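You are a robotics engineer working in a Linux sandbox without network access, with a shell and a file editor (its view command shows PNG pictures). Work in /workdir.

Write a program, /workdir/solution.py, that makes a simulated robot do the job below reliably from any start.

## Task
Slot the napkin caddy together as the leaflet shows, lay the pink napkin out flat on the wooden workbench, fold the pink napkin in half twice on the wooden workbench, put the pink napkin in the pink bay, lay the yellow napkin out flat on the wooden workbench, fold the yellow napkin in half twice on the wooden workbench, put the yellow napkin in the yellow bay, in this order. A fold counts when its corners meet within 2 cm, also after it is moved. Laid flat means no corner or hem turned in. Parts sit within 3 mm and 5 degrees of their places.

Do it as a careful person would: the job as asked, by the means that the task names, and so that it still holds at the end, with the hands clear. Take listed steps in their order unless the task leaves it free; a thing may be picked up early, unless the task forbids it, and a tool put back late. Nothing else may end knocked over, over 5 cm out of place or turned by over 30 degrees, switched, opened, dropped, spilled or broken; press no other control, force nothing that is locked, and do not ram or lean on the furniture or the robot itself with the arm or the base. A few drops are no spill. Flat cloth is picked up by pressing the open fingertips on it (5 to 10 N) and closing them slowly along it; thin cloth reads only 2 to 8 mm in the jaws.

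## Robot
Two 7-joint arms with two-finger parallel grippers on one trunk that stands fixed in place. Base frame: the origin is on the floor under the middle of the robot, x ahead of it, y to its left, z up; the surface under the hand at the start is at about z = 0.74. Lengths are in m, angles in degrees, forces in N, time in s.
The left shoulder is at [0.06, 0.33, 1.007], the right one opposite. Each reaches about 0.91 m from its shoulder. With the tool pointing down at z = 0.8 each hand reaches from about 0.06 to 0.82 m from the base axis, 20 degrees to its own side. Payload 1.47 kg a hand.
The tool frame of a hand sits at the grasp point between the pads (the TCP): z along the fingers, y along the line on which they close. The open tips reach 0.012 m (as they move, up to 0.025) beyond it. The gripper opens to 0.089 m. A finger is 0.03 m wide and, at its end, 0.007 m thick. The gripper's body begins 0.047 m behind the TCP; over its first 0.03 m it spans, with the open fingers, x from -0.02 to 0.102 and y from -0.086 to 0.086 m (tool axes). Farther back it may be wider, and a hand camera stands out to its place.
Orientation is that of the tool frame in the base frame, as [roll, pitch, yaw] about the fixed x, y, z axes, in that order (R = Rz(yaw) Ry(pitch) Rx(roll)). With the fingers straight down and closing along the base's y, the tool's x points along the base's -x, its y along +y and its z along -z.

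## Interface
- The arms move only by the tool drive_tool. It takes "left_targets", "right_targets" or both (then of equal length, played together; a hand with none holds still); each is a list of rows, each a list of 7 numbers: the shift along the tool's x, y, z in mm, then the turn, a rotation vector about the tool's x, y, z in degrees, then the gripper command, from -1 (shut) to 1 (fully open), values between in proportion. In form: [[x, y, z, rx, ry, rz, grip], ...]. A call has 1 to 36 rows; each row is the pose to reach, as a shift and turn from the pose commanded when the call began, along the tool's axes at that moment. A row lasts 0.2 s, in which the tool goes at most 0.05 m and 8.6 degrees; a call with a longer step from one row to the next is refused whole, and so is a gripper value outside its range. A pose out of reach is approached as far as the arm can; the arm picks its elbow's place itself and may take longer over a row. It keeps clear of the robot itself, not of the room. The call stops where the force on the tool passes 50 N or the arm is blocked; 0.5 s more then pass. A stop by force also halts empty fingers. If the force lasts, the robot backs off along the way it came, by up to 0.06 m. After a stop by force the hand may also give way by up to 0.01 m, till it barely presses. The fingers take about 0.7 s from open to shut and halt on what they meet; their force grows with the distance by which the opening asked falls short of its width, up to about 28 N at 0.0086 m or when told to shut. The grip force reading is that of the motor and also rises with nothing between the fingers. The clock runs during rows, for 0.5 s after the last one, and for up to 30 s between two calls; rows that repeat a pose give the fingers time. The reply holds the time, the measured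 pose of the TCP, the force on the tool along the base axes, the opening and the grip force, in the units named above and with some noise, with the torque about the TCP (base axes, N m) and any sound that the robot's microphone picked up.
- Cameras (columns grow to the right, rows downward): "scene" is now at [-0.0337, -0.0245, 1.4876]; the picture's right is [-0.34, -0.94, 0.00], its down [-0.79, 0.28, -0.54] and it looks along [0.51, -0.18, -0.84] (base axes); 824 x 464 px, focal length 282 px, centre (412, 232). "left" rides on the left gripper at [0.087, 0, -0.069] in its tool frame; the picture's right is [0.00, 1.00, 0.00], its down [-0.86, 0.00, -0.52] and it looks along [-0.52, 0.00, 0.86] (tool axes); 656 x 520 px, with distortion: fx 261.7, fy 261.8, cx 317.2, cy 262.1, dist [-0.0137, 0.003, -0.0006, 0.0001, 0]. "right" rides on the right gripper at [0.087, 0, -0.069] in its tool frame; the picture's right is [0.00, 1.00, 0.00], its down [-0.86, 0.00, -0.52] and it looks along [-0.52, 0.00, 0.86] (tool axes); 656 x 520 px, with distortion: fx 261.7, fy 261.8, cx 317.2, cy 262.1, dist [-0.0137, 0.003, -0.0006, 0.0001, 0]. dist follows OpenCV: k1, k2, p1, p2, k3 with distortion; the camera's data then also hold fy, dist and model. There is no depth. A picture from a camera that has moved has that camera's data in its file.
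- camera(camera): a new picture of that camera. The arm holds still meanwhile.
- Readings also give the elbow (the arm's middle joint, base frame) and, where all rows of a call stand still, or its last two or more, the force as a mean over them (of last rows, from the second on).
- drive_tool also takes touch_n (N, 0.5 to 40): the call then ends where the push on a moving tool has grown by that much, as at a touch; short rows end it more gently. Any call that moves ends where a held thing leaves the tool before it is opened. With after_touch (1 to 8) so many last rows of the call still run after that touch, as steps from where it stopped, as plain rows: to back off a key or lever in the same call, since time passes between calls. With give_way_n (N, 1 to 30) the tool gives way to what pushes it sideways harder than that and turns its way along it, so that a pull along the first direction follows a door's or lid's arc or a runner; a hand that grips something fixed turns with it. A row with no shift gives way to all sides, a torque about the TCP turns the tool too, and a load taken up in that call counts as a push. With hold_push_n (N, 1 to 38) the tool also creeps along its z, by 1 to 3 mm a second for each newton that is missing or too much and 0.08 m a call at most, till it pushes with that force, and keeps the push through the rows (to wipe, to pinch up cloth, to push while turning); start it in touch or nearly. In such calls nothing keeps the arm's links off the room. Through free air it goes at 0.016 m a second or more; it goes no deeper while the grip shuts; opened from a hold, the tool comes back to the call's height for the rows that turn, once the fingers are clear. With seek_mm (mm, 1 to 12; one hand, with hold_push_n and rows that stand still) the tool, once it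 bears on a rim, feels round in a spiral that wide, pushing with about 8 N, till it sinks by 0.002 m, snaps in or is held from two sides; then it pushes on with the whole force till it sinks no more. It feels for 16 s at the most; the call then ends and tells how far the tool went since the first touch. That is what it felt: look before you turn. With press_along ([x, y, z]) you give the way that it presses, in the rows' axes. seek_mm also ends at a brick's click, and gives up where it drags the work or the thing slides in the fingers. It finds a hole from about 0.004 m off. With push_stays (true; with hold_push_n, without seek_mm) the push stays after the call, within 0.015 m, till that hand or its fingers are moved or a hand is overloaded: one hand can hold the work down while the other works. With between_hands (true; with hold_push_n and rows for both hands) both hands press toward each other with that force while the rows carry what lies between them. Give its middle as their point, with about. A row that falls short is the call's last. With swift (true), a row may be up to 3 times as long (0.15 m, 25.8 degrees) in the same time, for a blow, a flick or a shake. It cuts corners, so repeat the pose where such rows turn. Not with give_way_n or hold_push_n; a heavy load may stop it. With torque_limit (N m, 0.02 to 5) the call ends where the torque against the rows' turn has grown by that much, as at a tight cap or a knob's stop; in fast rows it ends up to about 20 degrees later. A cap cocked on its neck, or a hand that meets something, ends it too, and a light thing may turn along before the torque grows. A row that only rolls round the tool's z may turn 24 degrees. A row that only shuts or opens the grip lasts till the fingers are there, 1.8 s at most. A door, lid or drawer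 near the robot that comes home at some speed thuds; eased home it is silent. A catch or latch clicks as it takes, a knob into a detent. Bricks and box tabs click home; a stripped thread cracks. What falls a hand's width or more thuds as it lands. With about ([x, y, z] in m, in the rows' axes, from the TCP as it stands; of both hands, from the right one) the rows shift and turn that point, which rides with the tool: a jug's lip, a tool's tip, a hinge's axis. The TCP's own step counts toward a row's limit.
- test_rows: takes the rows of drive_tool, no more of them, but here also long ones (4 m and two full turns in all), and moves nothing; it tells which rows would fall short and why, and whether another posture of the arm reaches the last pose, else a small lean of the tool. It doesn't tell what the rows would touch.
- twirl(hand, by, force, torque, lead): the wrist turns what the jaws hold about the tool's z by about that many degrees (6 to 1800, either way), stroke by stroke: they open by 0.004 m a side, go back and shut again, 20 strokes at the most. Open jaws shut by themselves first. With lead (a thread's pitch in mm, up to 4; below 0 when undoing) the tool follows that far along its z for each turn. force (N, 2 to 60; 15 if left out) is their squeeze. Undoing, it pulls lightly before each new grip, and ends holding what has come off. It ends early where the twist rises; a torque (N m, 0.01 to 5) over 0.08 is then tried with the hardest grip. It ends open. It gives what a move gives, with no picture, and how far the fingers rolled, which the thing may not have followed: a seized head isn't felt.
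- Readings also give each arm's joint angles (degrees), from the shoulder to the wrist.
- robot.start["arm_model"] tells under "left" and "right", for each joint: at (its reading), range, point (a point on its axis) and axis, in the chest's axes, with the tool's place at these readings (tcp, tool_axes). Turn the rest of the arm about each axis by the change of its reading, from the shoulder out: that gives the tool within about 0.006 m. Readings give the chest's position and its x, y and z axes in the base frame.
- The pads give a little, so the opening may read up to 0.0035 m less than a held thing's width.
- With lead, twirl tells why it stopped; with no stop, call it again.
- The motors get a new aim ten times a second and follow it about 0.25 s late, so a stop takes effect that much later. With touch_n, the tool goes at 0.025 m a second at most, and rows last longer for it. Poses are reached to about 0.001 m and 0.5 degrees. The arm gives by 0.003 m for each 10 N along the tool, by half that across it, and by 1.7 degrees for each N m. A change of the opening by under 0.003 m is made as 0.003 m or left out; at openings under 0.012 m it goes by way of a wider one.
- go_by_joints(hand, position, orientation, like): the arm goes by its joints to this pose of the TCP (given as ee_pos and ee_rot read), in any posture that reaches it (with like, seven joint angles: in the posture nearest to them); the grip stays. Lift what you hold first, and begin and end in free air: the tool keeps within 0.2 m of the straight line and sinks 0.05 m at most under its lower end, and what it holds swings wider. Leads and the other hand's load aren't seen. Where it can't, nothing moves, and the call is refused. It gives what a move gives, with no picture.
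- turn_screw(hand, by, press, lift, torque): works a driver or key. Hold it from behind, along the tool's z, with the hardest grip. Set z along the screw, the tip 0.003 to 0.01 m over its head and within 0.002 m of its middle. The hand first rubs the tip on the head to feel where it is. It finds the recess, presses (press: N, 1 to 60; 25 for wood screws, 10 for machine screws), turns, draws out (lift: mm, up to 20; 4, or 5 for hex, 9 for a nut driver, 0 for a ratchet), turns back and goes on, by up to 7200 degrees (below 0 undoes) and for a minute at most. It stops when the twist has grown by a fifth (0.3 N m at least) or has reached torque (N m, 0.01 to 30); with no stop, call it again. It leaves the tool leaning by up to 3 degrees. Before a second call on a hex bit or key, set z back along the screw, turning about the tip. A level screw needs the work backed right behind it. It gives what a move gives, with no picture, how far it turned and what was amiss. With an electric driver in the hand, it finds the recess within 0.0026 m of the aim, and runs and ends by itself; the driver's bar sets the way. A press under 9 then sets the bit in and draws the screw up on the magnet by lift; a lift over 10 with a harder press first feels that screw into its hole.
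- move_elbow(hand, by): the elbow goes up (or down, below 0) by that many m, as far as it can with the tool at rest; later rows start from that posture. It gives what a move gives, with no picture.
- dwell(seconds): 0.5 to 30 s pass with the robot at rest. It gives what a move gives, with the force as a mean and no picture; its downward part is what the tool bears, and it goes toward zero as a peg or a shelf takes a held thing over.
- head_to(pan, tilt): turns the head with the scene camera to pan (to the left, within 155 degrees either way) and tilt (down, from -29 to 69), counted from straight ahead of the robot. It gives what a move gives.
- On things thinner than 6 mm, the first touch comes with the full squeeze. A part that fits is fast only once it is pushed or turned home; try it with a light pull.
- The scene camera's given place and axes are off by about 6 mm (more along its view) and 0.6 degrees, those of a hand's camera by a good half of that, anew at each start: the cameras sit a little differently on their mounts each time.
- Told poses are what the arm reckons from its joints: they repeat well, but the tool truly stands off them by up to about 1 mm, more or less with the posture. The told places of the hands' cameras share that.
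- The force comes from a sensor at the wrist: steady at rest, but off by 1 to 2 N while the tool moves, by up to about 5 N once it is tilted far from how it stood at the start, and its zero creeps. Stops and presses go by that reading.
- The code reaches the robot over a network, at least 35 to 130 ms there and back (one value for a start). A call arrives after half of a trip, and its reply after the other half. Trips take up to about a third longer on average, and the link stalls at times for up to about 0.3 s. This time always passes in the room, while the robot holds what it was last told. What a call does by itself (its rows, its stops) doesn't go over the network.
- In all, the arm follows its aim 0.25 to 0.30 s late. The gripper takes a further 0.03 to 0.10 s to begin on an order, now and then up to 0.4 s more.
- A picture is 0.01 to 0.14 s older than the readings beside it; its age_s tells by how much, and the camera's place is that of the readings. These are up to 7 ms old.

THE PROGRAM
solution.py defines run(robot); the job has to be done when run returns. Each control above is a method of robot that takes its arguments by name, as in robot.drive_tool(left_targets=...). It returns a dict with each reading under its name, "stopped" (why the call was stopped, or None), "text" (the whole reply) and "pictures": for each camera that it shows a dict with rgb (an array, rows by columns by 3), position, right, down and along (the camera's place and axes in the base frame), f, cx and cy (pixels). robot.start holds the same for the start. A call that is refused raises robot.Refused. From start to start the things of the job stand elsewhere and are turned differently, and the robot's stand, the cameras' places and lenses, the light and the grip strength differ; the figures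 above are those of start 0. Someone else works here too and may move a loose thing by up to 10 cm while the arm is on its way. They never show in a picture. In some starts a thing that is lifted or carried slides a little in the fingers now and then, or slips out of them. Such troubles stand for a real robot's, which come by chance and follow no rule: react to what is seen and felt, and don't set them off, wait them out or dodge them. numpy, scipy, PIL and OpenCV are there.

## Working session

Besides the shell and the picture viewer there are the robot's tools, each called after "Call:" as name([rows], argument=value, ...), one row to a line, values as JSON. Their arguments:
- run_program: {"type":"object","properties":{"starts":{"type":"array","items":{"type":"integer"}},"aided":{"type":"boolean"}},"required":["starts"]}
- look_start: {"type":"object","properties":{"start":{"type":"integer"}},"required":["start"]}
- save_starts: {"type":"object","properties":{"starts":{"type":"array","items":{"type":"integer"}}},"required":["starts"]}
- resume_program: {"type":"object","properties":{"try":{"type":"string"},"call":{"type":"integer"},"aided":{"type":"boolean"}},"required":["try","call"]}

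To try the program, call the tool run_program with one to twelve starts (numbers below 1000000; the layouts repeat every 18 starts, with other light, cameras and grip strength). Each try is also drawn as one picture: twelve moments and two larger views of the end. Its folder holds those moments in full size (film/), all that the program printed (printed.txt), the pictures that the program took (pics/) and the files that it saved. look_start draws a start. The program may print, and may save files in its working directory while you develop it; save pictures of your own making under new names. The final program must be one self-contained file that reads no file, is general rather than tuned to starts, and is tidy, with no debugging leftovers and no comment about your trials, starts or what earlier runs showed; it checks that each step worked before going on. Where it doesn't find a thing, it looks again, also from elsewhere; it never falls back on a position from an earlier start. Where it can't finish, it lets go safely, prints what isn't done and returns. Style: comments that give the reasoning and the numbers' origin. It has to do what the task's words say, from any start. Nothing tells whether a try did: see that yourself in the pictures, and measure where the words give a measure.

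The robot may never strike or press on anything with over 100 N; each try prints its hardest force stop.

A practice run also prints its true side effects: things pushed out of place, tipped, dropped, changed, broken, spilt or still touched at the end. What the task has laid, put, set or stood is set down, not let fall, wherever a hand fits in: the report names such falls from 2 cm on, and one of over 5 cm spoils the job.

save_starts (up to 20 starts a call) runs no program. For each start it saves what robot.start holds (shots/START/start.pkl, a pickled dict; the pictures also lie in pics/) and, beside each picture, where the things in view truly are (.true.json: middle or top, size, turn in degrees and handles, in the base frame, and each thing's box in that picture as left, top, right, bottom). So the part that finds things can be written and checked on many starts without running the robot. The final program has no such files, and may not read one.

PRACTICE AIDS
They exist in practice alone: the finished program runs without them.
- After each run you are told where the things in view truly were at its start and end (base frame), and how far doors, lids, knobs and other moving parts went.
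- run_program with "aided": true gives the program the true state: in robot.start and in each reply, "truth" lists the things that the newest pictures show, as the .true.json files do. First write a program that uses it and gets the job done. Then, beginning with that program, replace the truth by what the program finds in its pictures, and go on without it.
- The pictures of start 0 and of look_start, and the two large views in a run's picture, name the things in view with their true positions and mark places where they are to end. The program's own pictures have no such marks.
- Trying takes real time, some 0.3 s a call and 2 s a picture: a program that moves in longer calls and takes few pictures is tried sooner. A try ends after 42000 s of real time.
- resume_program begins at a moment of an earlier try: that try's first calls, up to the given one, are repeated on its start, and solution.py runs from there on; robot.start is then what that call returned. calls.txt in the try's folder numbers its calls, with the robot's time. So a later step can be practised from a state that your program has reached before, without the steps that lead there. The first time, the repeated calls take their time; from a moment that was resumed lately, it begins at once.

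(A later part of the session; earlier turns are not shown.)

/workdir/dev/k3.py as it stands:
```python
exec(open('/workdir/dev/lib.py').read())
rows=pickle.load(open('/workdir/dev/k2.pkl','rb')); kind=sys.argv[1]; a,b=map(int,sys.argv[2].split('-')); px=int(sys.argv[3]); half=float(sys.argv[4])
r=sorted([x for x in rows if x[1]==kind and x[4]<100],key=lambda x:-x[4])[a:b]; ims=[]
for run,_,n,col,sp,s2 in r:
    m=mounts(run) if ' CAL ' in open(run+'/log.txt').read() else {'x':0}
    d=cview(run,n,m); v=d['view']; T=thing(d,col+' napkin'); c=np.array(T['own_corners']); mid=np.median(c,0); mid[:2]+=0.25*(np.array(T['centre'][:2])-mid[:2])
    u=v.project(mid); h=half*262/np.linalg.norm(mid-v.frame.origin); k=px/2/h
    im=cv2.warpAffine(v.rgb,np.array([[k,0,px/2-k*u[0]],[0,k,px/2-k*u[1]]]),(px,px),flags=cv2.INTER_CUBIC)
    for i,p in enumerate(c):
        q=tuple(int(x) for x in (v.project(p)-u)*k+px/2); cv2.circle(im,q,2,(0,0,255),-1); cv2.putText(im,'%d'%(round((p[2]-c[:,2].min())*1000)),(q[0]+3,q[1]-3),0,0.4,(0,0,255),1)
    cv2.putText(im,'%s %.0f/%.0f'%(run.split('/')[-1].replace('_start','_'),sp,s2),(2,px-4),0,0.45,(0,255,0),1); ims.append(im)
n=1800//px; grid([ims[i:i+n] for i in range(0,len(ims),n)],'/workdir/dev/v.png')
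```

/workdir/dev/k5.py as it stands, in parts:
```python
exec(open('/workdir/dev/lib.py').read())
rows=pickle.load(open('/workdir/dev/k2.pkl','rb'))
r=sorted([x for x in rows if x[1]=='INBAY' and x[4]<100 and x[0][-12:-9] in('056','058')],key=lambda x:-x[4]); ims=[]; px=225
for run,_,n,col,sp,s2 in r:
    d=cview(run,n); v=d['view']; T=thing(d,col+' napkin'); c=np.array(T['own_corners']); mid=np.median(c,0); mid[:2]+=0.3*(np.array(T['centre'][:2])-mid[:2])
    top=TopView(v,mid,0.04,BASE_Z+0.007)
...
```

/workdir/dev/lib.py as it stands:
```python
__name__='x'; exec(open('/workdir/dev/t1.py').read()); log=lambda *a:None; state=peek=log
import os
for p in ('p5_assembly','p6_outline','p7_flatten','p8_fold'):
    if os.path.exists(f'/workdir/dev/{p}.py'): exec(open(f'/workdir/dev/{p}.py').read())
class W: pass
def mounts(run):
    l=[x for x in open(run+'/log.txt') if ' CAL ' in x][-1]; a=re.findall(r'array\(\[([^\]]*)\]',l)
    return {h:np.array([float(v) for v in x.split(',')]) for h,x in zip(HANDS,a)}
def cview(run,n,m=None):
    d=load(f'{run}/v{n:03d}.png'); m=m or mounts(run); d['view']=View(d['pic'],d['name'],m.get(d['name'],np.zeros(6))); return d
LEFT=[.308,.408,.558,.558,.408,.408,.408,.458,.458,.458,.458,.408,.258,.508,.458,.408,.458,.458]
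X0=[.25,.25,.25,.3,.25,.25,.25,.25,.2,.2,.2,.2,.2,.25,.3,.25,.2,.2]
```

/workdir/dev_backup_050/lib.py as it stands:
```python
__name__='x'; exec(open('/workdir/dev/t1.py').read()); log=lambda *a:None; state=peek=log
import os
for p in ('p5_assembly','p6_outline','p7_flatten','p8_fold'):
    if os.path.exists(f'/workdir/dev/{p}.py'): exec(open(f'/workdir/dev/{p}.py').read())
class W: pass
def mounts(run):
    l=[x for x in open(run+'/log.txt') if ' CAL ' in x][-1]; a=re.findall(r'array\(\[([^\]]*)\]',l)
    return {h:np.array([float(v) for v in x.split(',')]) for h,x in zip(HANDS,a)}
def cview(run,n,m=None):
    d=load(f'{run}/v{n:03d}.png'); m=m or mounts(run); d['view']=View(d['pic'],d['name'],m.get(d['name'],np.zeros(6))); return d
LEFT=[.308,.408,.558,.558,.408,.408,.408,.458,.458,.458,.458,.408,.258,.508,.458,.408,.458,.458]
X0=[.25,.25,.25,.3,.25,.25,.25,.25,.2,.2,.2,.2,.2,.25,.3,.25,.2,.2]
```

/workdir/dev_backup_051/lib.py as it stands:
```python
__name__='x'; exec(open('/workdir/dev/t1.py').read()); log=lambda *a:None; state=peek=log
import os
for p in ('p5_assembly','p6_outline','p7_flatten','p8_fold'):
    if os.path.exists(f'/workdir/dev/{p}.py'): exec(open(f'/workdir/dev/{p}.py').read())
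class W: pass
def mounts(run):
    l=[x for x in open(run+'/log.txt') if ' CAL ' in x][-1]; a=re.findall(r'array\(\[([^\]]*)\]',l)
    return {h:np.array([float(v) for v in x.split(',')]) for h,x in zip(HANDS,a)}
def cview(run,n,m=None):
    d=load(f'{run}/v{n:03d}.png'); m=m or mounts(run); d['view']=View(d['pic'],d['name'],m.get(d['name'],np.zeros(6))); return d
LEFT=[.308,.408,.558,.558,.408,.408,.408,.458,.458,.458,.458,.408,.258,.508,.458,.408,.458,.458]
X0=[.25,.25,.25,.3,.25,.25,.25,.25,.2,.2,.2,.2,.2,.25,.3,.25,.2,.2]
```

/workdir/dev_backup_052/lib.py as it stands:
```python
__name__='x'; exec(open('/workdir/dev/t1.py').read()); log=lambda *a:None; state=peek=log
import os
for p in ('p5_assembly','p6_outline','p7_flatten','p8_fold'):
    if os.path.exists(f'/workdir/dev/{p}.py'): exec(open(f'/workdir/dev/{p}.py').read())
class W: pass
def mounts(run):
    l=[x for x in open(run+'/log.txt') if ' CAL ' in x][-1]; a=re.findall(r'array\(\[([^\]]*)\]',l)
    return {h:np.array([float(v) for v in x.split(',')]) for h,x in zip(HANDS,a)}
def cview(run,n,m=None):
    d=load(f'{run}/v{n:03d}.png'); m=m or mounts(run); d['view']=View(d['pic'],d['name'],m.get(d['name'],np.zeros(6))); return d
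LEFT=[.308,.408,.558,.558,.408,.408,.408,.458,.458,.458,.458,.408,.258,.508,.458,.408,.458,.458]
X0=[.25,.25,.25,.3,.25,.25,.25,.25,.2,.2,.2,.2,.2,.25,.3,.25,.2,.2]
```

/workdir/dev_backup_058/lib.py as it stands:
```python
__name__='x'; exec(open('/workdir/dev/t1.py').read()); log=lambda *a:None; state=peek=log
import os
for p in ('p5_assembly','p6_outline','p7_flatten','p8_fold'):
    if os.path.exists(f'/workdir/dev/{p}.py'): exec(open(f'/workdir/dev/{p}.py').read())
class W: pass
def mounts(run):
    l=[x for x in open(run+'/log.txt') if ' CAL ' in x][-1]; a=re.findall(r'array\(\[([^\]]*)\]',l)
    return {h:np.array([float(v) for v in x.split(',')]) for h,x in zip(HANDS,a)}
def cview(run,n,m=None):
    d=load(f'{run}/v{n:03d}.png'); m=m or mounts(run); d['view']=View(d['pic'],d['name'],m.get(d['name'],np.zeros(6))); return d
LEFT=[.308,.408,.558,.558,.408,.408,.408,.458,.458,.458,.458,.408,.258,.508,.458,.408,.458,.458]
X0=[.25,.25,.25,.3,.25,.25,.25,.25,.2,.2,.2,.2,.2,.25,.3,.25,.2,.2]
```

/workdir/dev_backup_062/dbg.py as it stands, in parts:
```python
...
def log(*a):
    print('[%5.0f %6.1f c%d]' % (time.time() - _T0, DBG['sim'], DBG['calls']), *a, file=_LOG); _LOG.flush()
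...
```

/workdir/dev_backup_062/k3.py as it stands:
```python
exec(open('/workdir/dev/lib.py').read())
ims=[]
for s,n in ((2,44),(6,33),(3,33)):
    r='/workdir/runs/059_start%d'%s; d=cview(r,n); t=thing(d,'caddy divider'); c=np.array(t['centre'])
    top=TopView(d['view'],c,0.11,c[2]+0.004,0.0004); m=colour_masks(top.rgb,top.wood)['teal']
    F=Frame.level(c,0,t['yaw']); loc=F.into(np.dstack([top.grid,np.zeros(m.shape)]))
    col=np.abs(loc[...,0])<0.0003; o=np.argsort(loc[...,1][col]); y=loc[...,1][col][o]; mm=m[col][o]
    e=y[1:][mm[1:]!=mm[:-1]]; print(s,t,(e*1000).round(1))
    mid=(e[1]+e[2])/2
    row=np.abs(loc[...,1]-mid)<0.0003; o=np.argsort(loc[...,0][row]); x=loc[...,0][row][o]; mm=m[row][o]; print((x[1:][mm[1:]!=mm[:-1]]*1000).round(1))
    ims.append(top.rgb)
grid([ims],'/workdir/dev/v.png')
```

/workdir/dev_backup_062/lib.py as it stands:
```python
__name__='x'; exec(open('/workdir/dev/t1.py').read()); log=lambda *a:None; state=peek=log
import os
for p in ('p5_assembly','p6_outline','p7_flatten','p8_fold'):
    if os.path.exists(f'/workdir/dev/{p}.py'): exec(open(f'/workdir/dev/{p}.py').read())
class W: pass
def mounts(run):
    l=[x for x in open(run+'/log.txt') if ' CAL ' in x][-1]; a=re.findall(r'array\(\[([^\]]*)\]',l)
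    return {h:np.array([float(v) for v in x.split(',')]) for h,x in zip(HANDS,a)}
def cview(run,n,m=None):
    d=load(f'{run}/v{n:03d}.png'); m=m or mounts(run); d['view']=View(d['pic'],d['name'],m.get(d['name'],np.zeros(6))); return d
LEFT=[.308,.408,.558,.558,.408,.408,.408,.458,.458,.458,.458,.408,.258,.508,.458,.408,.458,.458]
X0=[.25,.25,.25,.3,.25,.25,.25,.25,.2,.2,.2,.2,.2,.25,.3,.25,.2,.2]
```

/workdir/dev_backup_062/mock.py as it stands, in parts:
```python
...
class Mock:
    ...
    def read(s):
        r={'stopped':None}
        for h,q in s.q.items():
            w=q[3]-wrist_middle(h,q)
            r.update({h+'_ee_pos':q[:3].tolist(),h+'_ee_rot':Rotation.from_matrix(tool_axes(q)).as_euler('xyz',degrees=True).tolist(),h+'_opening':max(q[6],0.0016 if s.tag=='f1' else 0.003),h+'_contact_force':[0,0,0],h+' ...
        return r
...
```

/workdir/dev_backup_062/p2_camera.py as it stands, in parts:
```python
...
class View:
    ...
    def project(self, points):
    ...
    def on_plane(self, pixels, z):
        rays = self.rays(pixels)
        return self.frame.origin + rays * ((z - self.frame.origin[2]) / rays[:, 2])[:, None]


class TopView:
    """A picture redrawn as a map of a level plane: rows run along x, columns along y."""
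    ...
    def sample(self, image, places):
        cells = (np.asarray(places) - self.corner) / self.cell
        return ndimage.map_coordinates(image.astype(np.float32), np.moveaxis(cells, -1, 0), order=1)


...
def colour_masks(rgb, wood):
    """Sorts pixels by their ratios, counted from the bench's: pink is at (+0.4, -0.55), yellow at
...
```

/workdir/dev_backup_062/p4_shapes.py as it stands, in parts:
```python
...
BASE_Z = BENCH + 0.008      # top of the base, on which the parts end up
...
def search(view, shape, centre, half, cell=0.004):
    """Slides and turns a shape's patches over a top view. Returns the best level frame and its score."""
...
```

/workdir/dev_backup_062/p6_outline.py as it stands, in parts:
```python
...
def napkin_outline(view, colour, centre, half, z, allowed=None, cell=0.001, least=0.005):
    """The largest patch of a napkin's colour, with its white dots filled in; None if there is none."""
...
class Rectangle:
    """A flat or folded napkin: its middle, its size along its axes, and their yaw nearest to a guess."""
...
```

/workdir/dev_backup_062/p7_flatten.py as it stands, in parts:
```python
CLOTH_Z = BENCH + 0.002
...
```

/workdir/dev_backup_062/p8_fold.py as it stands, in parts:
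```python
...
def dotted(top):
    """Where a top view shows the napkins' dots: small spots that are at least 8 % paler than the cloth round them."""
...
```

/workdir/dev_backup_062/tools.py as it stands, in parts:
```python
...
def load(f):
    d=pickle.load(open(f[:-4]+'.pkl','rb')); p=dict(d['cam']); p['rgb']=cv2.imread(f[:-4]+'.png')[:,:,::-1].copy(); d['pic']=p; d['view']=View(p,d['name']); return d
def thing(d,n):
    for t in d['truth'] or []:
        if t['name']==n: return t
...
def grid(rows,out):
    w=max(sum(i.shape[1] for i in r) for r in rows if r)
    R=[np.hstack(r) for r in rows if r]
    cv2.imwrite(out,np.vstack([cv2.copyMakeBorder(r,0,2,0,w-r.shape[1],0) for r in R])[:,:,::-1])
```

View /workdir/dev/v.png

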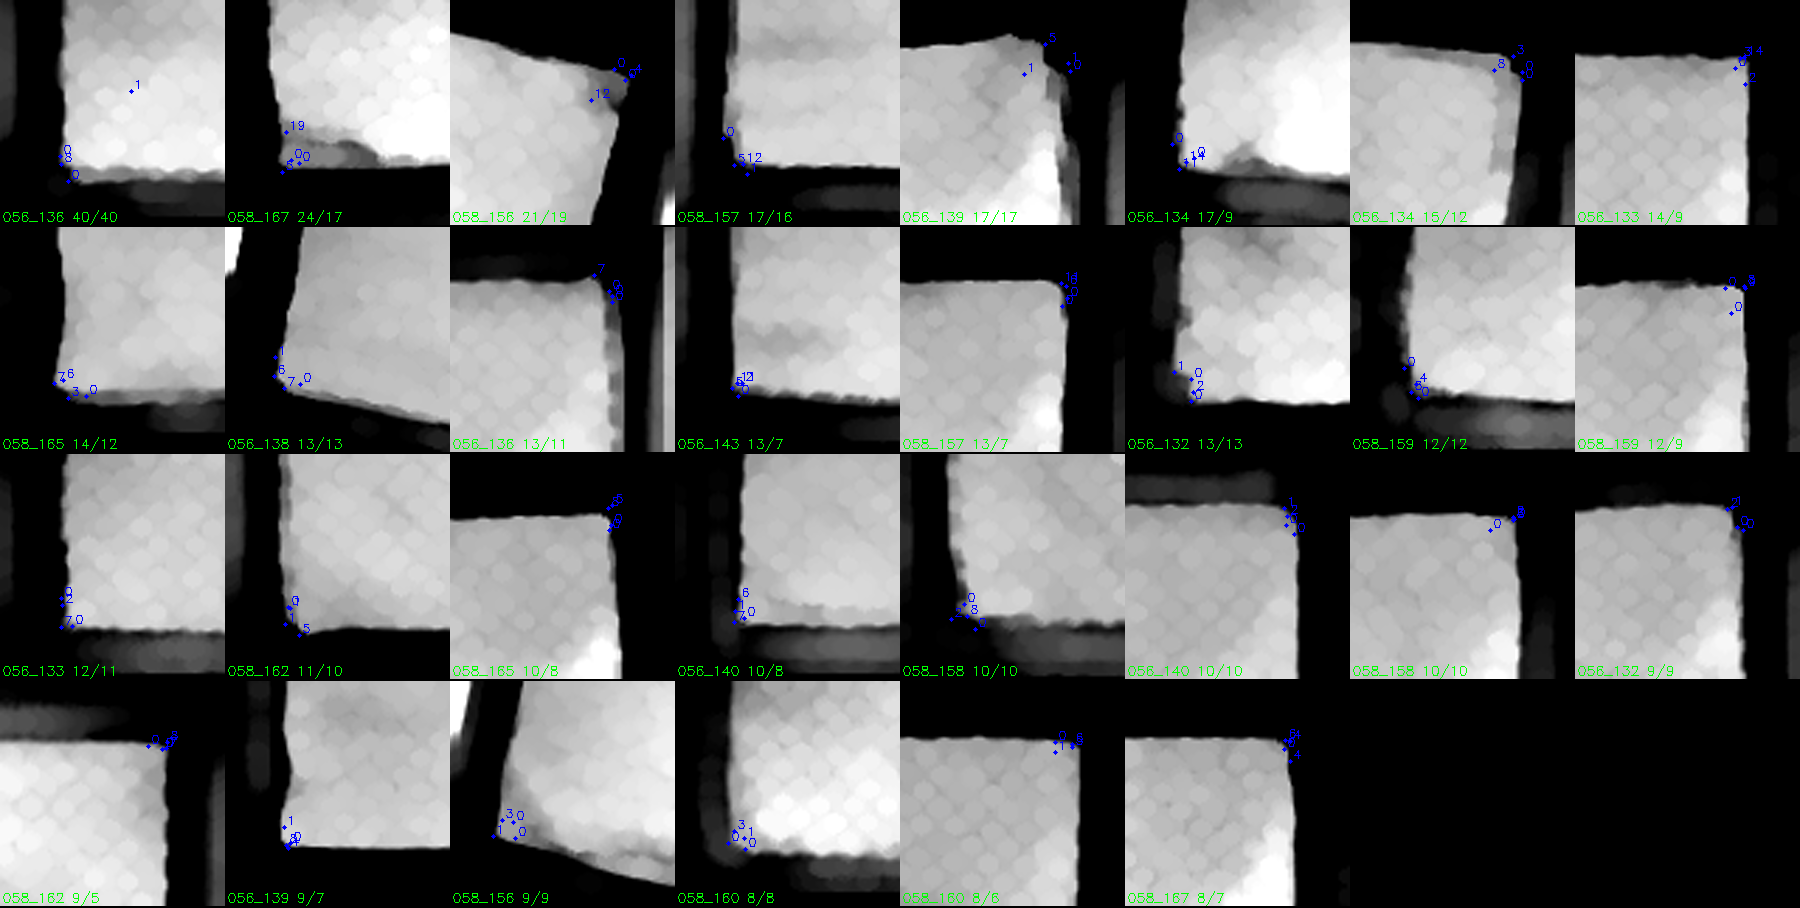

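```bash
cd /workdir; cat > dev/k6.py <<'EOF'
exec(open('/workdir/dev/lib.py').read())
rows=pickle.load(open('/workdir/dev/k2.pkl','rb'))
def undotted(top):
    light = ndimage.gaussian_filter(np.log(top.rgb.sum(2) + 1.0), 0.5)
    return ndimage.grey_opening(light, footprint=cv2.getStructuringElement(cv2.MORPH_ELLIPSE, (7, 7)))
def bright(top):
    dots=dotted(top); light=undotted(top)
    core=dots&colour_masks(top.rgb,top.wood)[col]
    return ndimage.binary_dilation(dots,iterations=6)&(light>np.median(light[core])-0.3)
r=sorted([x for x in rows if x[1]=='INBAY' and x[4]<100],key=lambda x:-x[4]); res=[]
for run,_,n,col,sp,s2 in r:
    d=cview(run,n); v=d['view']; T=thing(d,col+' napkin'); c=np.array(T['own_corners']); mid=np.median(c,0)
    o=napkin_outline(v,col,T['centre'][:2],0.13,BASE_Z+0.007,bright,least=0.002); R=Rectangle(o,0)
    sg=np.sign([(mid[:2]-R.middle)@R.ahead,(mid[:2]-R.middle)@R.left])
    slope = ndimage.gaussian_gradient_magnitude(undotted(o.top), 1.2) * (ndimage.distance_transform_edt(o.mask) > 5)
    out=[]
    for a,b,k in ((8,30,12),(9,30,12),(10,35,20),(12,35,20)):
        depths = np.mgrid[a:b, a:b].reshape(2, -1).T / 1000
        out.append(np.sort(o.top.sample(slope, R.middle + (R.size/2-depths)*sg @ [R.ahead,R.left]))[-k])
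    print('%s %s %.0f/%.0f'%(run.split('/')[-1].replace('_start','_'),col[0],sp,s2),(1000*np.array(out)).round().astype(int),(R.size*1000).round().astype(int),'gap %.0f b %.0f d %.0f'%(R.gaps.max()*1000,R.bulge*1000,R.dent*1000))
EOF
python3 dev/k6.py
```

```text
056_136 p 40/40 [18 11 10  9] [131 126] gap 5 b 6 d 2
051_93 y 38/34 [43 43 42 41] [130 126] gap 10 b 7 d 6
052_113 y 38/36 [43 43 41 41] [131 132] gap 8 b 4 d 13
054_120 p 32/29 [63 63 59 57] [125 130] gap 2 b 9 d 3
052_111 y 29/24 [49 49 42 37] [127 126] gap 10 b 7 d 7
052_118 p 28/28 [29 29 44 41] [129 125] gap 6 b 6 d 4
054_122 p 27/26 [23 22 20 19] [137 131] gap 18 b 4 d 13
052_115 y 24/23 [29 28 25 25] [128 129] gap 7 b 7 d 4
058_167 p 24/17 [53 50 34 25] [126 128] gap 5 b 3 d 5
052_109 p 24/21 [26 24 23 21] [137 127] gap 14 b 5 d 11
052_112 p 24/24 [13 12  8  7] [132 126] gap 11 b 7 d 5
052_112 y 23/22 [30 29 27  8] [126 123] gap 9 b 7 d 6
054_128 p 23/22 [81 81 81 78] [123 129] gap 17 b 5 d 11
051_101 p 22/15 [20 17 13 11] [134 126] gap 9 b 2 d 7
051_91 y 22/15 [22 20 19 18] [129 126] gap 6 b 7 d 7
058_156 y 21/19 [21 20 18  8] [133 125] gap 6 b 2 d 6
052_118 y 21/20 [14 14 15 13] [128 127] gap 5 b 2 d 3
054_130 p 20/12 [42 41 21 10] [129 126] gap 4 b 6 d 5
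051_106 p 20/20 [33 32 28 27] [140 125] gap 12 b 4 d 26
051_101 y 19/17 [21 18 13 10] [127 132] gap 22 b 8 d 20
052_119 y 19/16 [11  9  8  8] [128 127] gap 7 b 8 d 3
051_95 p 18/9 [30 25 22 19] [134 124] gap 13 b 3 d 20
054_131 y 18/17 [11  9 15 12] [130 129] gap 7 b 7 d 5
051_93 p 18/14 [25 12  9  8] [126 126] gap 7 b 9 d 3
052_114 y 18/17 [16 13 11  9] [131 127] gap 11 b 3 d 6
052_114 p 18/13 [60 42 13  8] [129 128] gap 7 b 3 d 12
054_129 p 17/17 [34 29 31 29] [128 129] gap 9 b 6 d 4
051_98 p 17/17 [34 30 25 24] [132 125] gap 16 b 4 d 7
054_121 p 17/11 [13 13 12 10] [124 123] gap 4 b 4 d 5
058_157 p 17/16 [7 7 7 7] [125 129] gap 5 b 3 d 2
056_139 y 17/17 [13 12 12 11] [129 125] gap 10 b 5 d 6
052_110 y 17/14 [60 60 43 38] [133 127] gap 12 b 2 d 11
056_134 p 17/9 [37 36 34 27] [130 127] gap 7 b 4 d 5
052_113 p 17/16 [14 13 13 12] [140 125] gap 10 b 3 d 36
051_91 p 16/15 [34 31 18  6] [132 127] gap 13 b 5 d 5
051_90 y 16/16 [48 48 44 44] [134 131] gap 10 b 4 d 9
052_117 p 16/13 [50 48 39 17] [133 125] gap 15 b 3 d 7
052_110 p 16/12 [6 6 6 6] [129 123] gap 4 b 8 d 5
051_95 y 16/15 [19 17 13 10] [134 130] gap 15 b 4 d 7
052_115 p 15/14 [12 12 15 13] [132 124] gap 12 b 5 d 25
052_119 p 15/15 [15 13 12 12] [124 126] gap 10 b 4 d 6
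052_109 y 15/13 [11 10 10  9] [133 128] gap 7 b 3 d 4
052_111 p 15/12 [87 87 84 18] [132 126] gap 15 b 6 d 8
056_134 y 15/12 [9 8 6 5] [134 123] gap 11 b 6 d 6
056_133 y 14/9 [12 11  9  8] [129 127] gap 4 b 2 d 2
052_117 y 14/12 [7 7 7 7] [127 125] gap 3 b 8 d 3
058_165 p 14/12 [ 8  8 10  9] [130 126] gap 6 b 8 d 3
056_138 p 13/13 [6 5 5 5] [130 126] gap 6 b 9 d 4
056_136 y 13/11 [23 11  9  8] [134 126] gap 10 b 3 d 6
056_143 p 13/7 [15 15 14 14] [128 126] gap 3 b 2 d 4
058_157 y 13/7 [6 5 4 4] [130 126] gap 8 b 5 d 4
056_132 p 13/13 [14 14 14 14] [127 128] gap 6 b 3 d 7
054_131 p 12/11 [69 69 63 25] [135 129] gap 14 b 4 d 6
058_159 p 12/12 [22 16 11 10] [133 127] gap 11 b 4 d 7
058_159 y 12/9 [9 8 8 7] [128 127] gap 3 b 2 d 2
051_98 y 12/9 [20 16 11  9] [133 129] gap 13 b 6 d 9
056_133 p 12/11 [34 11  7  6] [135 123] gap 10 b 6 d 31
058_162 p 11/10 [10 10  9  9] [127 128] gap 4 b 3 d 3
058_165 y 10/8 [6 5 6 5] [128 123] gap 5 b 5 d 4
056_140 p 10/8 [68 39 21 21] [135 126] gap 8 b 9 d 8
058_158 p 10/10 [72 72 68 40] [136 129] gap 7 b 2 d 9
051_106 y 10/10 [17 12 10  9] [130 126] gap 7 b 3 d 4
056_140 y 10/10 [13 11 10 10] [134 127] gap 12 b 3 d 6
058_158 y 10/10 [10  9  8  6] [133 128] gap 9 b 2 d 8
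054_124 p 10/9 [16 16 14 12] [129 127] gap 6 b 7 d 3
056_132 y 9/9 [ 9  9 12 10] [134 126] gap 11 b 4 d 5
058_162 y 9/5 [15 15 13 10] [132 126] gap 9 b 5 d 4
056_139 p 9/7 [8 7 6 6] [127 125] gap 2 b 2 d 2
058_156 p 9/9 [26 25 24 22] [127 128] gap 5 b 7 d 3
058_160 p 8/8 [32 32 27 12] [133 127] gap 11 b 3 d 5
058_160 y 8/6 [7 7 9 8] [129 128] gap 2 b 2 d 2
058_167 y 8/7 [9 9 9 9] [126 128] gap 4 b 2 d 4
054_123 p 5/3 [55 23  7  6] [132 127] gap 6 b 12 d 31
```

```bash
cd /workdir; cat > dev/k7.py <<'EOF'
import re,glob,sys,ast
import numpy as np
for f in sorted(sum((glob.glob(a+'/log.txt') for a in sys.argv[1:]),[])):
    order=None; st=None
    for l in open(f):
        m=re.search(r'STATE (\S+) .*(\[\[.*\]\])',l)
        if m:
            c=np.array(ast.literal_eval(m[2]))
            if m[1]=='FLAT':
                far=np.argsort(-c[:,0]); o=sorted(far[:2],key=lambda i:-c[i,1])+sorted(far[2:],key=lambda i:-c[i,1]); order=[o[3],o[1],o[0],o[2]]; continue
            if order is None: continue
            last=c[order]*1000
            if m[1]=='INBAY' and st: print(st,'BAY %.0f'%max(np.linalg.norm(a-b) for a in last for b in last)); st=None
        m=re.search(r'\] EDGE \[(.*?)\] .* over (\S+)',l)
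        if m: edge=float(m[1].split()[1])*1000; over=float(m[2])*1000
        m=re.search(r'\] FACE (\S+)',l)
        if m: face=float(m[1])*1000
        m=re.search(r'TP face v\d+ left (.*)',l)
        if m: st='%s %s over %.0f '%(f[5:8],f[14:17],over)+' '.join('%.0f,%.0f'%(p[1]-edge,p[2]-741) for p in last)+' | f%.1f '%face+m[1]
EOF
python3 dev/k7.py 'runs/056*' 'runs/058*'
```

```text
056 132 over 18 19,-3 20,7 10,6 8,10 | f3.2 D -15,-1,10 BAC 1,1,-3 -5,1,7 1,1,7 sp 12 BAY 13
056 132 over 19 16,-6 16,-4 8,1 4,2 | f3.2 D -14,-1,10 BAC -1,1,0 -7,1,9 -4,2,11 sp 12 BAY 9
056 133 over 20 17,-10 13,-2 10,5 5,18 | f3.5 D -19,-1,9 BAC 0,1,6 0,2,8 2,2,9 sp 9 BAY 12
056 133 over 21 14,-14 17,-5 11,4 12,11 | f3.2 D -16,-1,9 BAC -1,1,3 -1,1,9 0,1,7 sp 9 BAY 14
056 134 over 18 9,-13 17,-9 13,3 5,3 | f3.6 D -16,-1,18 BAC 1,0,-8 -3,2,-2 8,2,3 sp 12 BAY 17
056 134 over 18 10,-9 16,-7 12,2 13,3 | f3.2 D -10,-1,14 BAC -6,1,-7 -13,1,0 -12,1,-2 sp 13 BAY 15
056 136 over 21 19,-3 -6,2 7,16 9,17 | f3.6 D -15,-2,10 BAC 21,3,24 -2,1,3 1,2,5 sp 32 BAY 40
056 136 over 20 20,-6 17,2 10,4 8,9 | f3.2 D -12,-1,7 BAC -8,0,4 -7,1,9 -6,2,11 sp 13 BAY 13
056 138 over 20 11,-11 16,-10 7,1 6,4 | f3.2 D -21,-1,11 BAC 5,1,-6 -1,2,8 7,1,7 sp 15 BAY 13
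056 139 over 18 19,-5 18,-2 8,2 8,9 | f3.2 D -14,-1,9 BAC 0,1,0 -5,2,8 -4,2,8 sp 10 BAY 9
056 139 over 19 23,-3 12,5 13,7 4,4 | f3.2 D -11,-1,7 BAC 8,1,11 -8,1,7 -9,2,14 sp 17 BAY 17
056 140 over 18 9,-4 18,1 4,5 5,14 | f3.2 D -19,0,17 BAC 1,0,-7 -2,1,7 -1,1,3 sp 15 BAY 10
056 140 over 20 16,3 18,3 4,5 2,8 | f3.2 D -17,-1,14 BAC 1,2,-4 -3,1,9 -2,2,9 sp 14 BAY 10
056 143 over 17 14,-7 18,1 12,7 10,7 | f3.6 D -15,-1,13 BAC -1,0,-3 1,1,0 -3,2,2 sp 5 BAY 13
058 156 over 21 18,1 19,4 13,5 11,15 | f3.2 D -20,-1,10 BAC -3,1,-1 2,0,4 5,1,4 sp 9 BAY 9
058 156 over 21 8,-13 13,-10 15,3 16,6 | f3.6 D -16,-1,23 BAC -11,2,-10 -8,2,-9 -2,3,-14 sp 15 BAY 21
058 157 over 17 11,-11 15,-4 6,2 9,3 | f3.5 D -13,-1,10 BAC -4,1,1 -8,2,9 -4,2,6 sp 12 BAY 17
058 157 over 17 13,-9 16,-2 12,7 3,14 | f3.5 D -17,-1,12 BAC 0,1,-1 -2,1,3 0,2,7 sp 8 BAY 13
058 158 over 18 17,-1 16,2 12,8 12,10 | f3.2 D -15,-1,12 BAC -4,1,0 -1,1,2 1,2,2 sp 5 BAY 10
058 158 over 18 16,-2 15,-2 14,3 9,5 | f3.2 D -20,0,10 BAC 6,0,-1 8,0,1 15,1,3 sp 15 BAY 10
058 159 over 18 15,-2 19,-2 10,2 11,3 | f3.2 D -17,-1,14 BAC -2,1,-4 -4,1,4 -1,2,2 sp 8 BAY 12
058 159 over 18 19,-6 20,-5 15,11 1,13 | f3.2 D -19,-1,13 BAC 1,1,-3 6,2,-1 3,2,12 sp 15 BAY 12
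058 160 over 19 14,-3 15,-1 12,2 10,3 | f3.7 D -16,-1,13 BAC -2,0,-2 3,1,0 3,1,1 sp 6 BAY 8
058 160 over 19 16,-3 14,-1 12,6 12,12 | f3.1 D -17,-1,11 BAC -1,1,2 7,1,3 6,2,0 sp 8 BAY 8
058 162 over 20 16,-9 17,0 13,1 12,2 | f3.6 D -14,-1,11 BAC -5,0,1 -2,1,4 -3,1,4 sp 5 BAY 11
058 162 over 20 16,-4 15,-4 15,1 13,2 | f3.6 D -17,-1,15 BAC -3,0,-1 -1,1,-1 2,1,2 sp 6 BAY 9
058 165 over 21 19,-3 16,-2 15,1 17,10 | f3.0 D -20,-1,8 BAC 4,1,2 5,1,2 12,2,2 sp 12 BAY 14
058 165 over 21 16,-10 19,-7 14,1 11,15 | f3.0 D -16,-1,8 BAC 1,1,-3 -2,1,5 4,2,8 sp 11 BAY 10
058 167 over 25 6,-15 21,-11 22,-4 21,-3 | f3.7 D -11,-1,26 BAC -2,1,-26 -1,2,-23 3,2,-20 sp 26 BAY 24
058 167 over 17 15,-3 16,-2 11,3 9,8 | f3.1 D -16,-1,11 BAC -2,1,-1 1,1,4 1,2,5 sp 7 BAY 8
```

```bash
cd /workdir; cat > dev/k8.py <<'EOF'
import re,glob,sys,ast,pickle
import numpy as np
B=[];I=[]
for f in sorted(sum((glob.glob(a+'/log.txt') for a in sys.argv[1:]),[])):
    order=None; run=f[5:8]
    for l in open(f):
        m=re.search(r'pic v(\d+)',l)
        if m: v=int(m[1])
        m=re.search(r'STATE (\S+) .*(\[\[.*\]\])',l)
        if not m: continue
        c=np.array(ast.literal_eval(m[2]))
        if m[1]=='FLAT':
            far=np.argsort(-c[:,0]); o=sorted(far[:2],key=lambda i:-c[i,1])+sorted(far[2:],key=lambda i:-c[i,1]); order=[o[3],o[1],o[0],o[2]]; continue
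        if m[1] in('FOLD2','INBAY'):
            d=pickle.load(open(f.replace('log.txt','v%03d.pkl'%v),'rb'))
            T=[t for t in d['truth'] or [] if 'own_corners' in t and np.allclose(np.array(t['own_corners']),c,atol=.003)]
            if not T: continue
            c=c[order]*1000; s=np.sign(np.array(T[0]['centre'])*1000-c.mean(0)); s[2]=1
            c=(c-c[0])*s
            if np.abs(c[1]).max()<20 and (m[1]=='FOLD2' or c[1:,:2].mean(0).min()>-9): (B if m[1]=='FOLD2' else I).append((run,c))
sp=lambda c:max(np.linalg.norm(a-b) for a in c for b in c)
for nm,L in(('bench',B),('bay',I)):
    for r in sorted({x[0] for x in L}):
        a=np.array([c for q,c in L if q==r]); print(nm,r,len(a),'mean',a.mean(0)[1:].round(1).tolist(),'sd',a.std(0)[1:].round(1).tolist())
for dx,dy in((0,0),(-2,0),(-3.5,0),(-5,0),(-3.5,-2)):
    sh=np.array([[0,0,0],[0,0,0],[dx,dy,0],[dx,dy,0]])
    print(dx,dy,[np.sort([round(sp(c+sh)) for q,c in L if q=='058']).tolist() for L in(B,I)])
EOF
python3 dev/k8.py 'runs/056*' 'runs/057*' 'runs/058*'; grep -n "STAGGER\|0.008 \* out" dev_backup_056/p8_fold.py dev_backup_057/p8_fold.py 2>/dev/null | cut -c1-220
```

```text
bench 056 13 mean [[0.2, -0.2, 2.5], [8.9, -4.2, 4.8], [11.8, -2.5, 8.0]] sd [[5.1, 3.5, 2.2], [2.8, 3.8, 2.4], [4.4, 5.5, 4.9]]
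bench 057 19 mean [[-0.2, 0.6, 2.4], [10.1, -2.0, 4.8], [10.1, 0.8, 9.4]] sd [[2.2, 2.5, 2.7], [4.5, 3.2, 3.2], [2.4, 3.3, 5.0]]
bench 058 17 mean [[-0.3, -1.5, 1.6], [4.6, 1.0, 4.8], [7.2, 2.8, 8.4]] sd [[1.8, 3.0, 1.6], [2.1, 4.1, 2.8], [4.2, 5.3, 4.0]]
bay 056 12 mean [[-0.8, -0.6, -3.5], [4.7, -4.2, -6.2], [0.8, -1.2, -7.0]] sd [[4.9, 3.4, 3.3], [3.9, 3.0, 3.8], [5.3, 4.5, 4.0]]
bay 058 14 mean [[-1.1, -2.2, -2.7], [2.0, -0.9, -5.9], [-0.5, 1.9, -6.6]] sd [[2.4, 2.6, 2.0], [4.1, 4.3, 3.2], [5.7, 4.1, 2.7]]
0 0 [[7, 8, 9, 9, 9, 10, 10, 11, 13, 13, 13, 17, 17, 19, 20, 20, 25], [8, 8, 8, 9, 9, 10, 10, 10, 11, 12, 12, 13, 14, 17]]
-2 0 [[6, 7, 7, 7, 8, 8, 9, 9, 12, 12, 13, 16, 16, 19, 19, 19, 23], [6, 9, 9, 10, 10, 10, 10, 10, 11, 11, 12, 12, 15, 16]]
-3.5 0 [[6, 7, 7, 7, 7, 7, 8, 9, 11, 12, 13, 15, 15, 18, 19, 19, 22], [6, 9, 9, 10, 10, 10, 11, 12, 12, 12, 12, 12, 15, 16]]
-5 0 [[5, 6, 7, 7, 7, 8, 8, 9, 10, 11, 13, 15, 15, 17, 18, 19, 20], [7, 8, 9, 10, 11, 11, 12, 12, 12, 13, 13, 14, 16, 16]]
-3.5 -2 [[5, 7, 7, 8, 8, 8, 8, 8, 11, 12, 13, 14, 14, 18, 18, 18, 22], [7, 9, 9, 9, 10, 10, 11, 11, 11, 12, 12, 13, 14, 17]]
dev_backup_056/p8_fold.py:10:STAGGER = 0.007             # half of what the top layer creeps toward the hems on the way into the bay
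dev_backup_056/p8_fold.py:132:    *arc, end = fold_path(strip.middle, (place - strip.middle) @ out, out, yaw, (-FACE_TILT, end_roll), 0.005 * out + STAGGER * ahead, 0.014)
dev_backup_056/p8_fold.py:143:    size = HALF + np.array([STAGGER, 0])
dev_backup_057/p8_fold.py:8:STAGGER = 0.007             # half of what the top layer creeps toward the hems on the way into the bay
dev_backup_057/p8_fold.py:129:    *arc, end = fold_path(strip.middle, (place - strip.middle) @ out, out, yaw, (-FACE_TILT, end_roll), 0.005 * out + STAGGER * ahead, 0.014)
dev_backup_057/p8_fold.py:140:    size = HALF + np.array([STAGGER, 0])
```

```bash
cd /workdir; grep -h -E "NOTE shade" runs/058_start*/log.txt | awk '{$1="";$2="";$3="";$4=""; print}' | tr '\n' ';' | sed 's/NOTE//g; s/  */ /g'; python3 dev/k3.py LOW2 0-12 300 0.045
```

```text
 shade1 [9, 7] True; shade 15 True; shade1 [12, 7] False; shade1 [8, 8] True; shade 12 True; shade1 [9, 15] True; shade 10 True; shade1 [10, 13] True; shade 21 True; shade1 [11, 5] True; shade 10 True; shade1 [11, 6] True; shade 25 True; shade1 [7, 6] True; shade 8 True; shade1 [9, 6] True; shade 22 True; shade1 [8, 5] True; shade 27 True; shade1 [8, 10] True; shade 9 True; shade1 [8, 6] True; shade 17 True; shade1 [8, 8] True; shade 73 False; shade1 [10, 9] False; shade1 [10, 8] True; shade 19 True; shade1 [10, 19] True; shade 37 True; shade1 [12, 8] True; shade 17 True; shade1 [9, 6] True; shade 18 True; shade1 [10, 9] True; shade 15 True; shade1 [11, 11] True; shade 19 True; shade1 [10, 9] True; shade 21 True;
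```

View /workdir/dev/v.png

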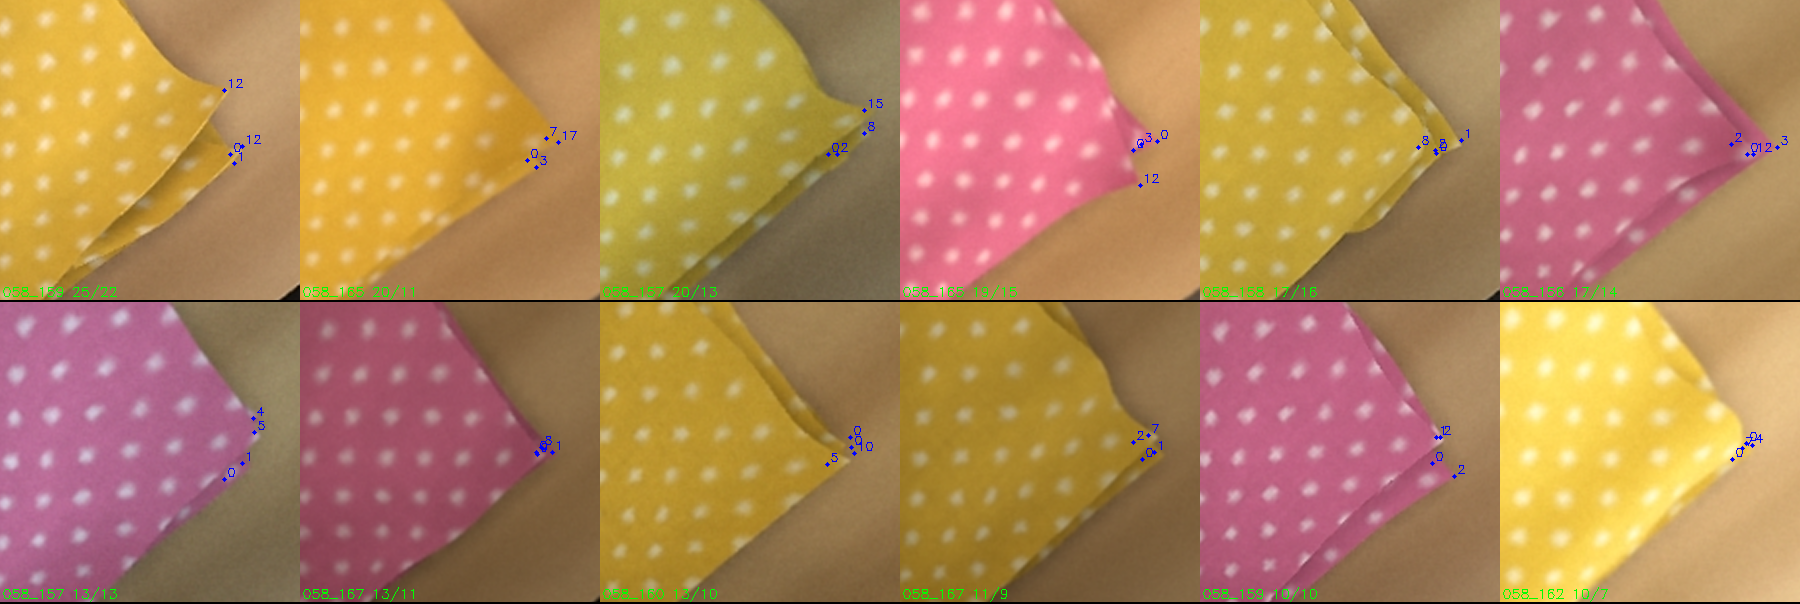

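```bash
cd /workdir; cat > dev/k9.py <<'EOF'
exec(open('/workdir/dev/lib.py').read())
rows=pickle.load(open('/workdir/dev/k2.pkl','rb'))
r=sorted([x for x in rows if x[1]=='FOLD2'],key=lambda x:-x[4]); res=[]
W=[(16,10,25),(13,10,25),(13,13,25),(12,12,12),(10,10,25),(14,14,12)]
for run,_,n,col,sp,s2 in r:
    m=mounts(run) if ' CAL ' in open(run+'/log.txt').read() else {'x':0}
    d=cview(run,n,m); v=d['view']; T=thing(d,col+' napkin')
    o=napkin_outline(v,col,T['centre'][:2],0.12,CLOTH_Z); R=Rectangle(o,0)
    light = ndimage.gaussian_filter(np.log(o.top.rgb.sum(2) + 1.0), 0.5)
    und = ndimage.grey_opening(light, footprint=cv2.getStructuringElement(cv2.MORPH_ELLIPSE, (7, 7)))
    slope = ndimage.gaussian_gradient_magnitude(und, 1.2) * (ndimage.distance_transform_edt(o.mask) > 5)
    out=[]
    for a,b,k in W:
        depths = np.mgrid[a:45, b:45].reshape(2, -1).T / 1000
        out.append(1000*np.sort(o.top.sample(slope, R.middle + (depths - R.size / 2) @ [R.ahead, R.left]))[-k])
    gap=np.linalg.norm(R.points+R.size/2,axis=1).min()*1000
    res.append([sp,s2,gap,*out])
res=np.array(res); np.save('/workdir/dev/k9.npy',res)
pos=res[:,0]>20.5; neg=res[:,0]<18
for i,w in enumerate(W):
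    print(w,'pos',res[pos,3+i].round().astype(int).tolist(),' FP at',[(t,int((res[neg,3+i]>t).sum())) for t in (16,20,24,28,34)],neg.sum())
print(res[pos,0].round().tolist()); print('gap',res[pos,2].round().tolist(),np.percentile(res[neg,2],[50,80,90,100]))
EOF
python3 dev/k9.py
```

```text
(16, 10, 25) pos [63, 8, 38, 55, 28, 9, 10, 27, 33, 23, 13, 14, 9, 20, 12, 17, 17, 16]  FP at [(16, 13), (20, 6), (24, 3), (28, 1), (34, 0)] 66
(13, 10, 25) pos [63, 8, 38, 57, 32, 10, 10, 27, 37, 40, 13, 15, 9, 22, 19, 51, 26, 17]  FP at [(16, 20), (20, 11), (24, 5), (28, 3), (34, 1)] 66
(13, 13, 25) pos [63, 8, 37, 55, 27, 9, 10, 21, 21, 34, 12, 14, 9, 21, 12, 51, 26, 17]  FP at [(16, 16), (20, 8), (24, 3), (28, 1), (34, 0)] 66
(12, 12, 12) pos [75, 9, 44, 60, 41, 10, 11, 27, 29, 64, 16, 17, 10, 25, 26, 65, 41, 18]  FP at [(16, 24), (20, 13), (24, 8), (28, 5), (34, 1)] 66
(10, 10, 25) pos [63, 9, 38, 61, 34, 17, 10, 27, 37, 57, 18, 15, 9, 24, 24, 59, 41, 21]  FP at [(16, 24), (20, 14), (24, 9), (28, 6), (34, 2)] 66
(14, 14, 12) pos [70, 9, 42, 57, 29, 9, 11, 23, 23, 25, 14, 16, 9, 23, 12, 50, 21, 18]  FP at [(16, 19), (20, 9), (24, 6), (28, 2), (34, 0)] 66
[39.0, 35.0, 33.0, 32.0, 31.0, 28.0, 27.0, 26.0, 25.0, 25.0, 25.0, 24.0, 24.0, 23.0, 22.0, 21.0, 21.0, 21.0]
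gap [4.0, 5.0, 6.0, 6.0, 2.0, 7.0, 4.0, 1.0, 1.0, 0.0, 7.0, 5.0, 7.0, 2.0, 2.0, 8.0, 7.0, 3.0] [3.1853 4.0863 4.7501 7.1609]
```

```bash
cd /workdir; grep -h LIPS runs/058_start*/log.txt | wc -l; python3 - <<'EOF'
import re,glob,ast
import numpy as np
T=[];M=[];N=[]
for f in sorted(glob.glob('/workdir/runs/058_start*/log.txt')):
    for l in open(f):
        m=re.search(r'LIPS (\w+) (\d+) (\[.*?\]) (\[.*?\])',l)
        if m: T.append(ast.literal_eval(m[3])); M.append(ast.literal_eval(m[4])); N.append((f[23:26],m[1][0],int(m[2])))
T=np.array(T);M=np.array(M)
for k,nm in enumerate(('far L','far R','near L','near R')):
    print(nm)
    for lo,hi in((-5,2),(3,5),(6,8),(9,11),(12,30)):
        s=(T[:,k]>=lo)&(T[:,k]<=hi); print('   true %d..%d'%(lo,hi),sorted(M[s,k].tolist()))
print([(n,T[i,:2].tolist(),M[i,:2].tolist()) for i,n in enumerate(N) if (np.abs(M[i,:2]-0.7*T[i,:2])>3.5).any()])
EOF
```

```text
85
far L
   true -5..2 [-2, -1, -1, 0, 0, 2, 2, 2, 5, 6, 8, 25]
   true 3..5 [7]
   true 6..8 [-2, -1, 0, 3, 5, 6, 8, 8, 8]
   true 9..11 [-1, 1, 2, 3, 3, 4, 4, 5, 5, 5, 5, 5, 6, 6, 6, 7, 7, 7, 7, 7, 7, 7, 7, 7, 7, 7, 8, 8, 8, 8, 8, 9, 9, 9, 9]
   true 12..30 [-14, 0, 0, 5, 6, 6, 6, 7, 7, 7, 7, 7, 7, 8, 9, 9, 9, 9, 9, 9, 9, 10, 10, 11, 11, 11, 11, 13]
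far R
   true -5..2 [-1, 0, 0, 2, 2, 3, 3, 3, 5, 6, 7, 8]
   true 3..5 [-2, 0, 1, 2, 3, 4, 6, 7]
   true 6..8 [0, 4, 4, 4, 5, 6, 7, 7, 7, 8, 8, 11, 11]
   true 9..11 [-2, 3, 3, 3, 4, 5, 5, 5, 6, 6, 6, 6, 6, 7, 7, 7, 7, 8, 8, 8, 8, 8, 8, 8, 9, 9, 10, 10, 10, 11, 12, 13]
   true 12..30 [2, 5, 6, 6, 6, 7, 7, 7, 7, 8, 8, 9, 9, 9, 11, 11, 12, 14, 19, 19]
near L
   true -5..2 [-2, -2, -2, -2, -2, -2, -2, -2, -1, -1, -1, -1, -1, -1, 0, 0, 0, 0, 0, 0, 0, 0, 0, 0, 0, 0, 0, 0, 0, 0, 0, 0, 1, 1, 1, 1, 1, 1, 1, 1, 2, 2, 2, 2, 2, 2, 2, 3, 3, 3, 4, 5, 5, 6, 6, 6, 6]
   true 3..5 [-1, 0, 0, 0, 0, 0, 0, 1, 1, 1, 2, 3, 4, 7]
   true 6..8 [0, 0, 0, 8]
   true 9..11 [2, 3, 6, 7, 10, 13]
   true 12..30 [1, 10, 12, 13]
near R
   true -5..2 [-2, -2, -1, -1, -1, -1, 0, 0, 0, 0, 0, 0, 0, 0, 0, 0, 0, 0, 0, 0, 1, 1, 1, 1, 1, 1, 1, 1, 1, 1, 2, 2, 2, 2, 2, 2, 2, 2, 3, 3, 3, 3, 4, 5, 6, 8, 8, 8, 10]
   true 3..5 [-3, -3, 0, 0, 0, 0, 1, 1, 1, 1, 1, 3, 6, 6]
   true 6..8 [-1, 0, 1, 2, 3, 3, 4, 5, 6, 7, 7, 7, 10]
   true 9..11 [2, 5, 12]
   true 12..30 [6, 7, 9, 9, 11, 16]
[(('156', 'p', 42), [0, 0], [25, 8]), (('156', 'y', 74), [9, 10], [3, 3]), (('156', 'y', 81), [11, 12], [4, 9]), (('156', 'y', 90), [1, 14], [6, 7]), (('156', 'y', 97), [13, 11], [-14, 8]), (('157', 'p', 42), [12, 0], [9, 5]), (('157', 'y', 81), [11, 11], [8, 12]), (('158', 'p', 47), [3, 6], [7, 0]), (('158', 'p', 51), [11, 7], [7, 11]), (('158', 'p', 57), [11, 9], [5, 13]), (('159', 'y', 72), [11, 11], [3, 3]), (('159', 'y', 75), [6, 9], [0, 10]), (('159', 'y', 78), [11, 0], [8, 7]), (('159', 'y', 81), [13, 12], [13, 11]), (('160', 'y', 94), [14, 9], [6, -2]), (('160', 'y', 98), [10, 5], [4, -2]), (('160', 'y', 104), [11, 15], [2, 8]), (('162', 'p', 46), [2, 7], [5, 5]), (('162', 'y', 81), [0, 2], [0, 6]), (('162', 'y', 84), [1, 6],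 [8, 11]), (('162', 'y', 87), [7, 11], [-2, 6]), (('162', 'y', 93), [13, 11], [0, 4]), (('162', 'y', 133), [12, 14], [10, 6]), (('165', 'p', 45), [1, 18], [-1, 19]), (('165', 'y', 105), [9, 9], [7, 10]), (('167', 'p', 42), [12, 6], [0, 7]), (('167', 'p', 46), [7, 12], [-1, 6]), (('167', 'p', 49), [10, 20], [-1, 19]), (('167', 'p', 55), [9, 12], [1, 7]), (('167', 'y', 119), [11, 12], [5, 2])]
```

```bash
cd /workdir; cat > dev/k10.py <<'EOF'
exec(open('/workdir/dev/lib.py').read())
ims=[[],[]]; px=180
for a in sys.argv[1:]:
    s,col,n,side=a.split(':'); run='/workdir/runs/058_start'+s; col={'p':'pink','y':'yellow'}[col]; n=int(n); side=int(side)
    d0=cview(run,n); T=thing(d0,col+' napkin'); c=np.array(T['own_corners']); far=np.argsort(-c[:,0])[:2]; p=c[sorted(far,key=lambda i:-c[i,1])[side]]
    for k,m in enumerate((n,n+1+side)):
        v=cview(run,m)['view']; top=TopView(v,p[:2]+[-0.005,0.012*(2*side-1)],0.035,CLOTH_Z,0.0005); o=napkin_outline(v,col,T['centre'][:2],0.2,CLOTH_Z)
        im=cv2.resize(top.rgb,(px,px),interpolation=cv2.INTER_CUBIC); f=lambda q:tuple(int(x) for x in ((q[:2]-top.corner)/0.07*px)[::-1])
        for q in o.points[::2]: cv2.circle(im,f(q),0,(0,0,0),-1)
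        cv2.circle(im,f(v.on_plane(v.project(p)[None],CLOTH_Z)[0]),2,(0,0,255),-1); cv2.circle(im,f(p),2,(0,255,0),1)
        cv2.putText(im,'%s z%d'%(a,round(p[2]*1000-741)),(2,12),0,0.4,(255,255,255),1); ims[k].append(im)
grid(ims,'/workdir/dev/v.png')
EOF
python3 dev/k10.py 156:y:97:0 162:y:93:0 167:p:42:0 156:p:42:0 159:y:78:1 162:y:84:0 156:y:90:0 160:y:94:1 159:y:72:0 162:y:81:1
```

```text
(no output)
```

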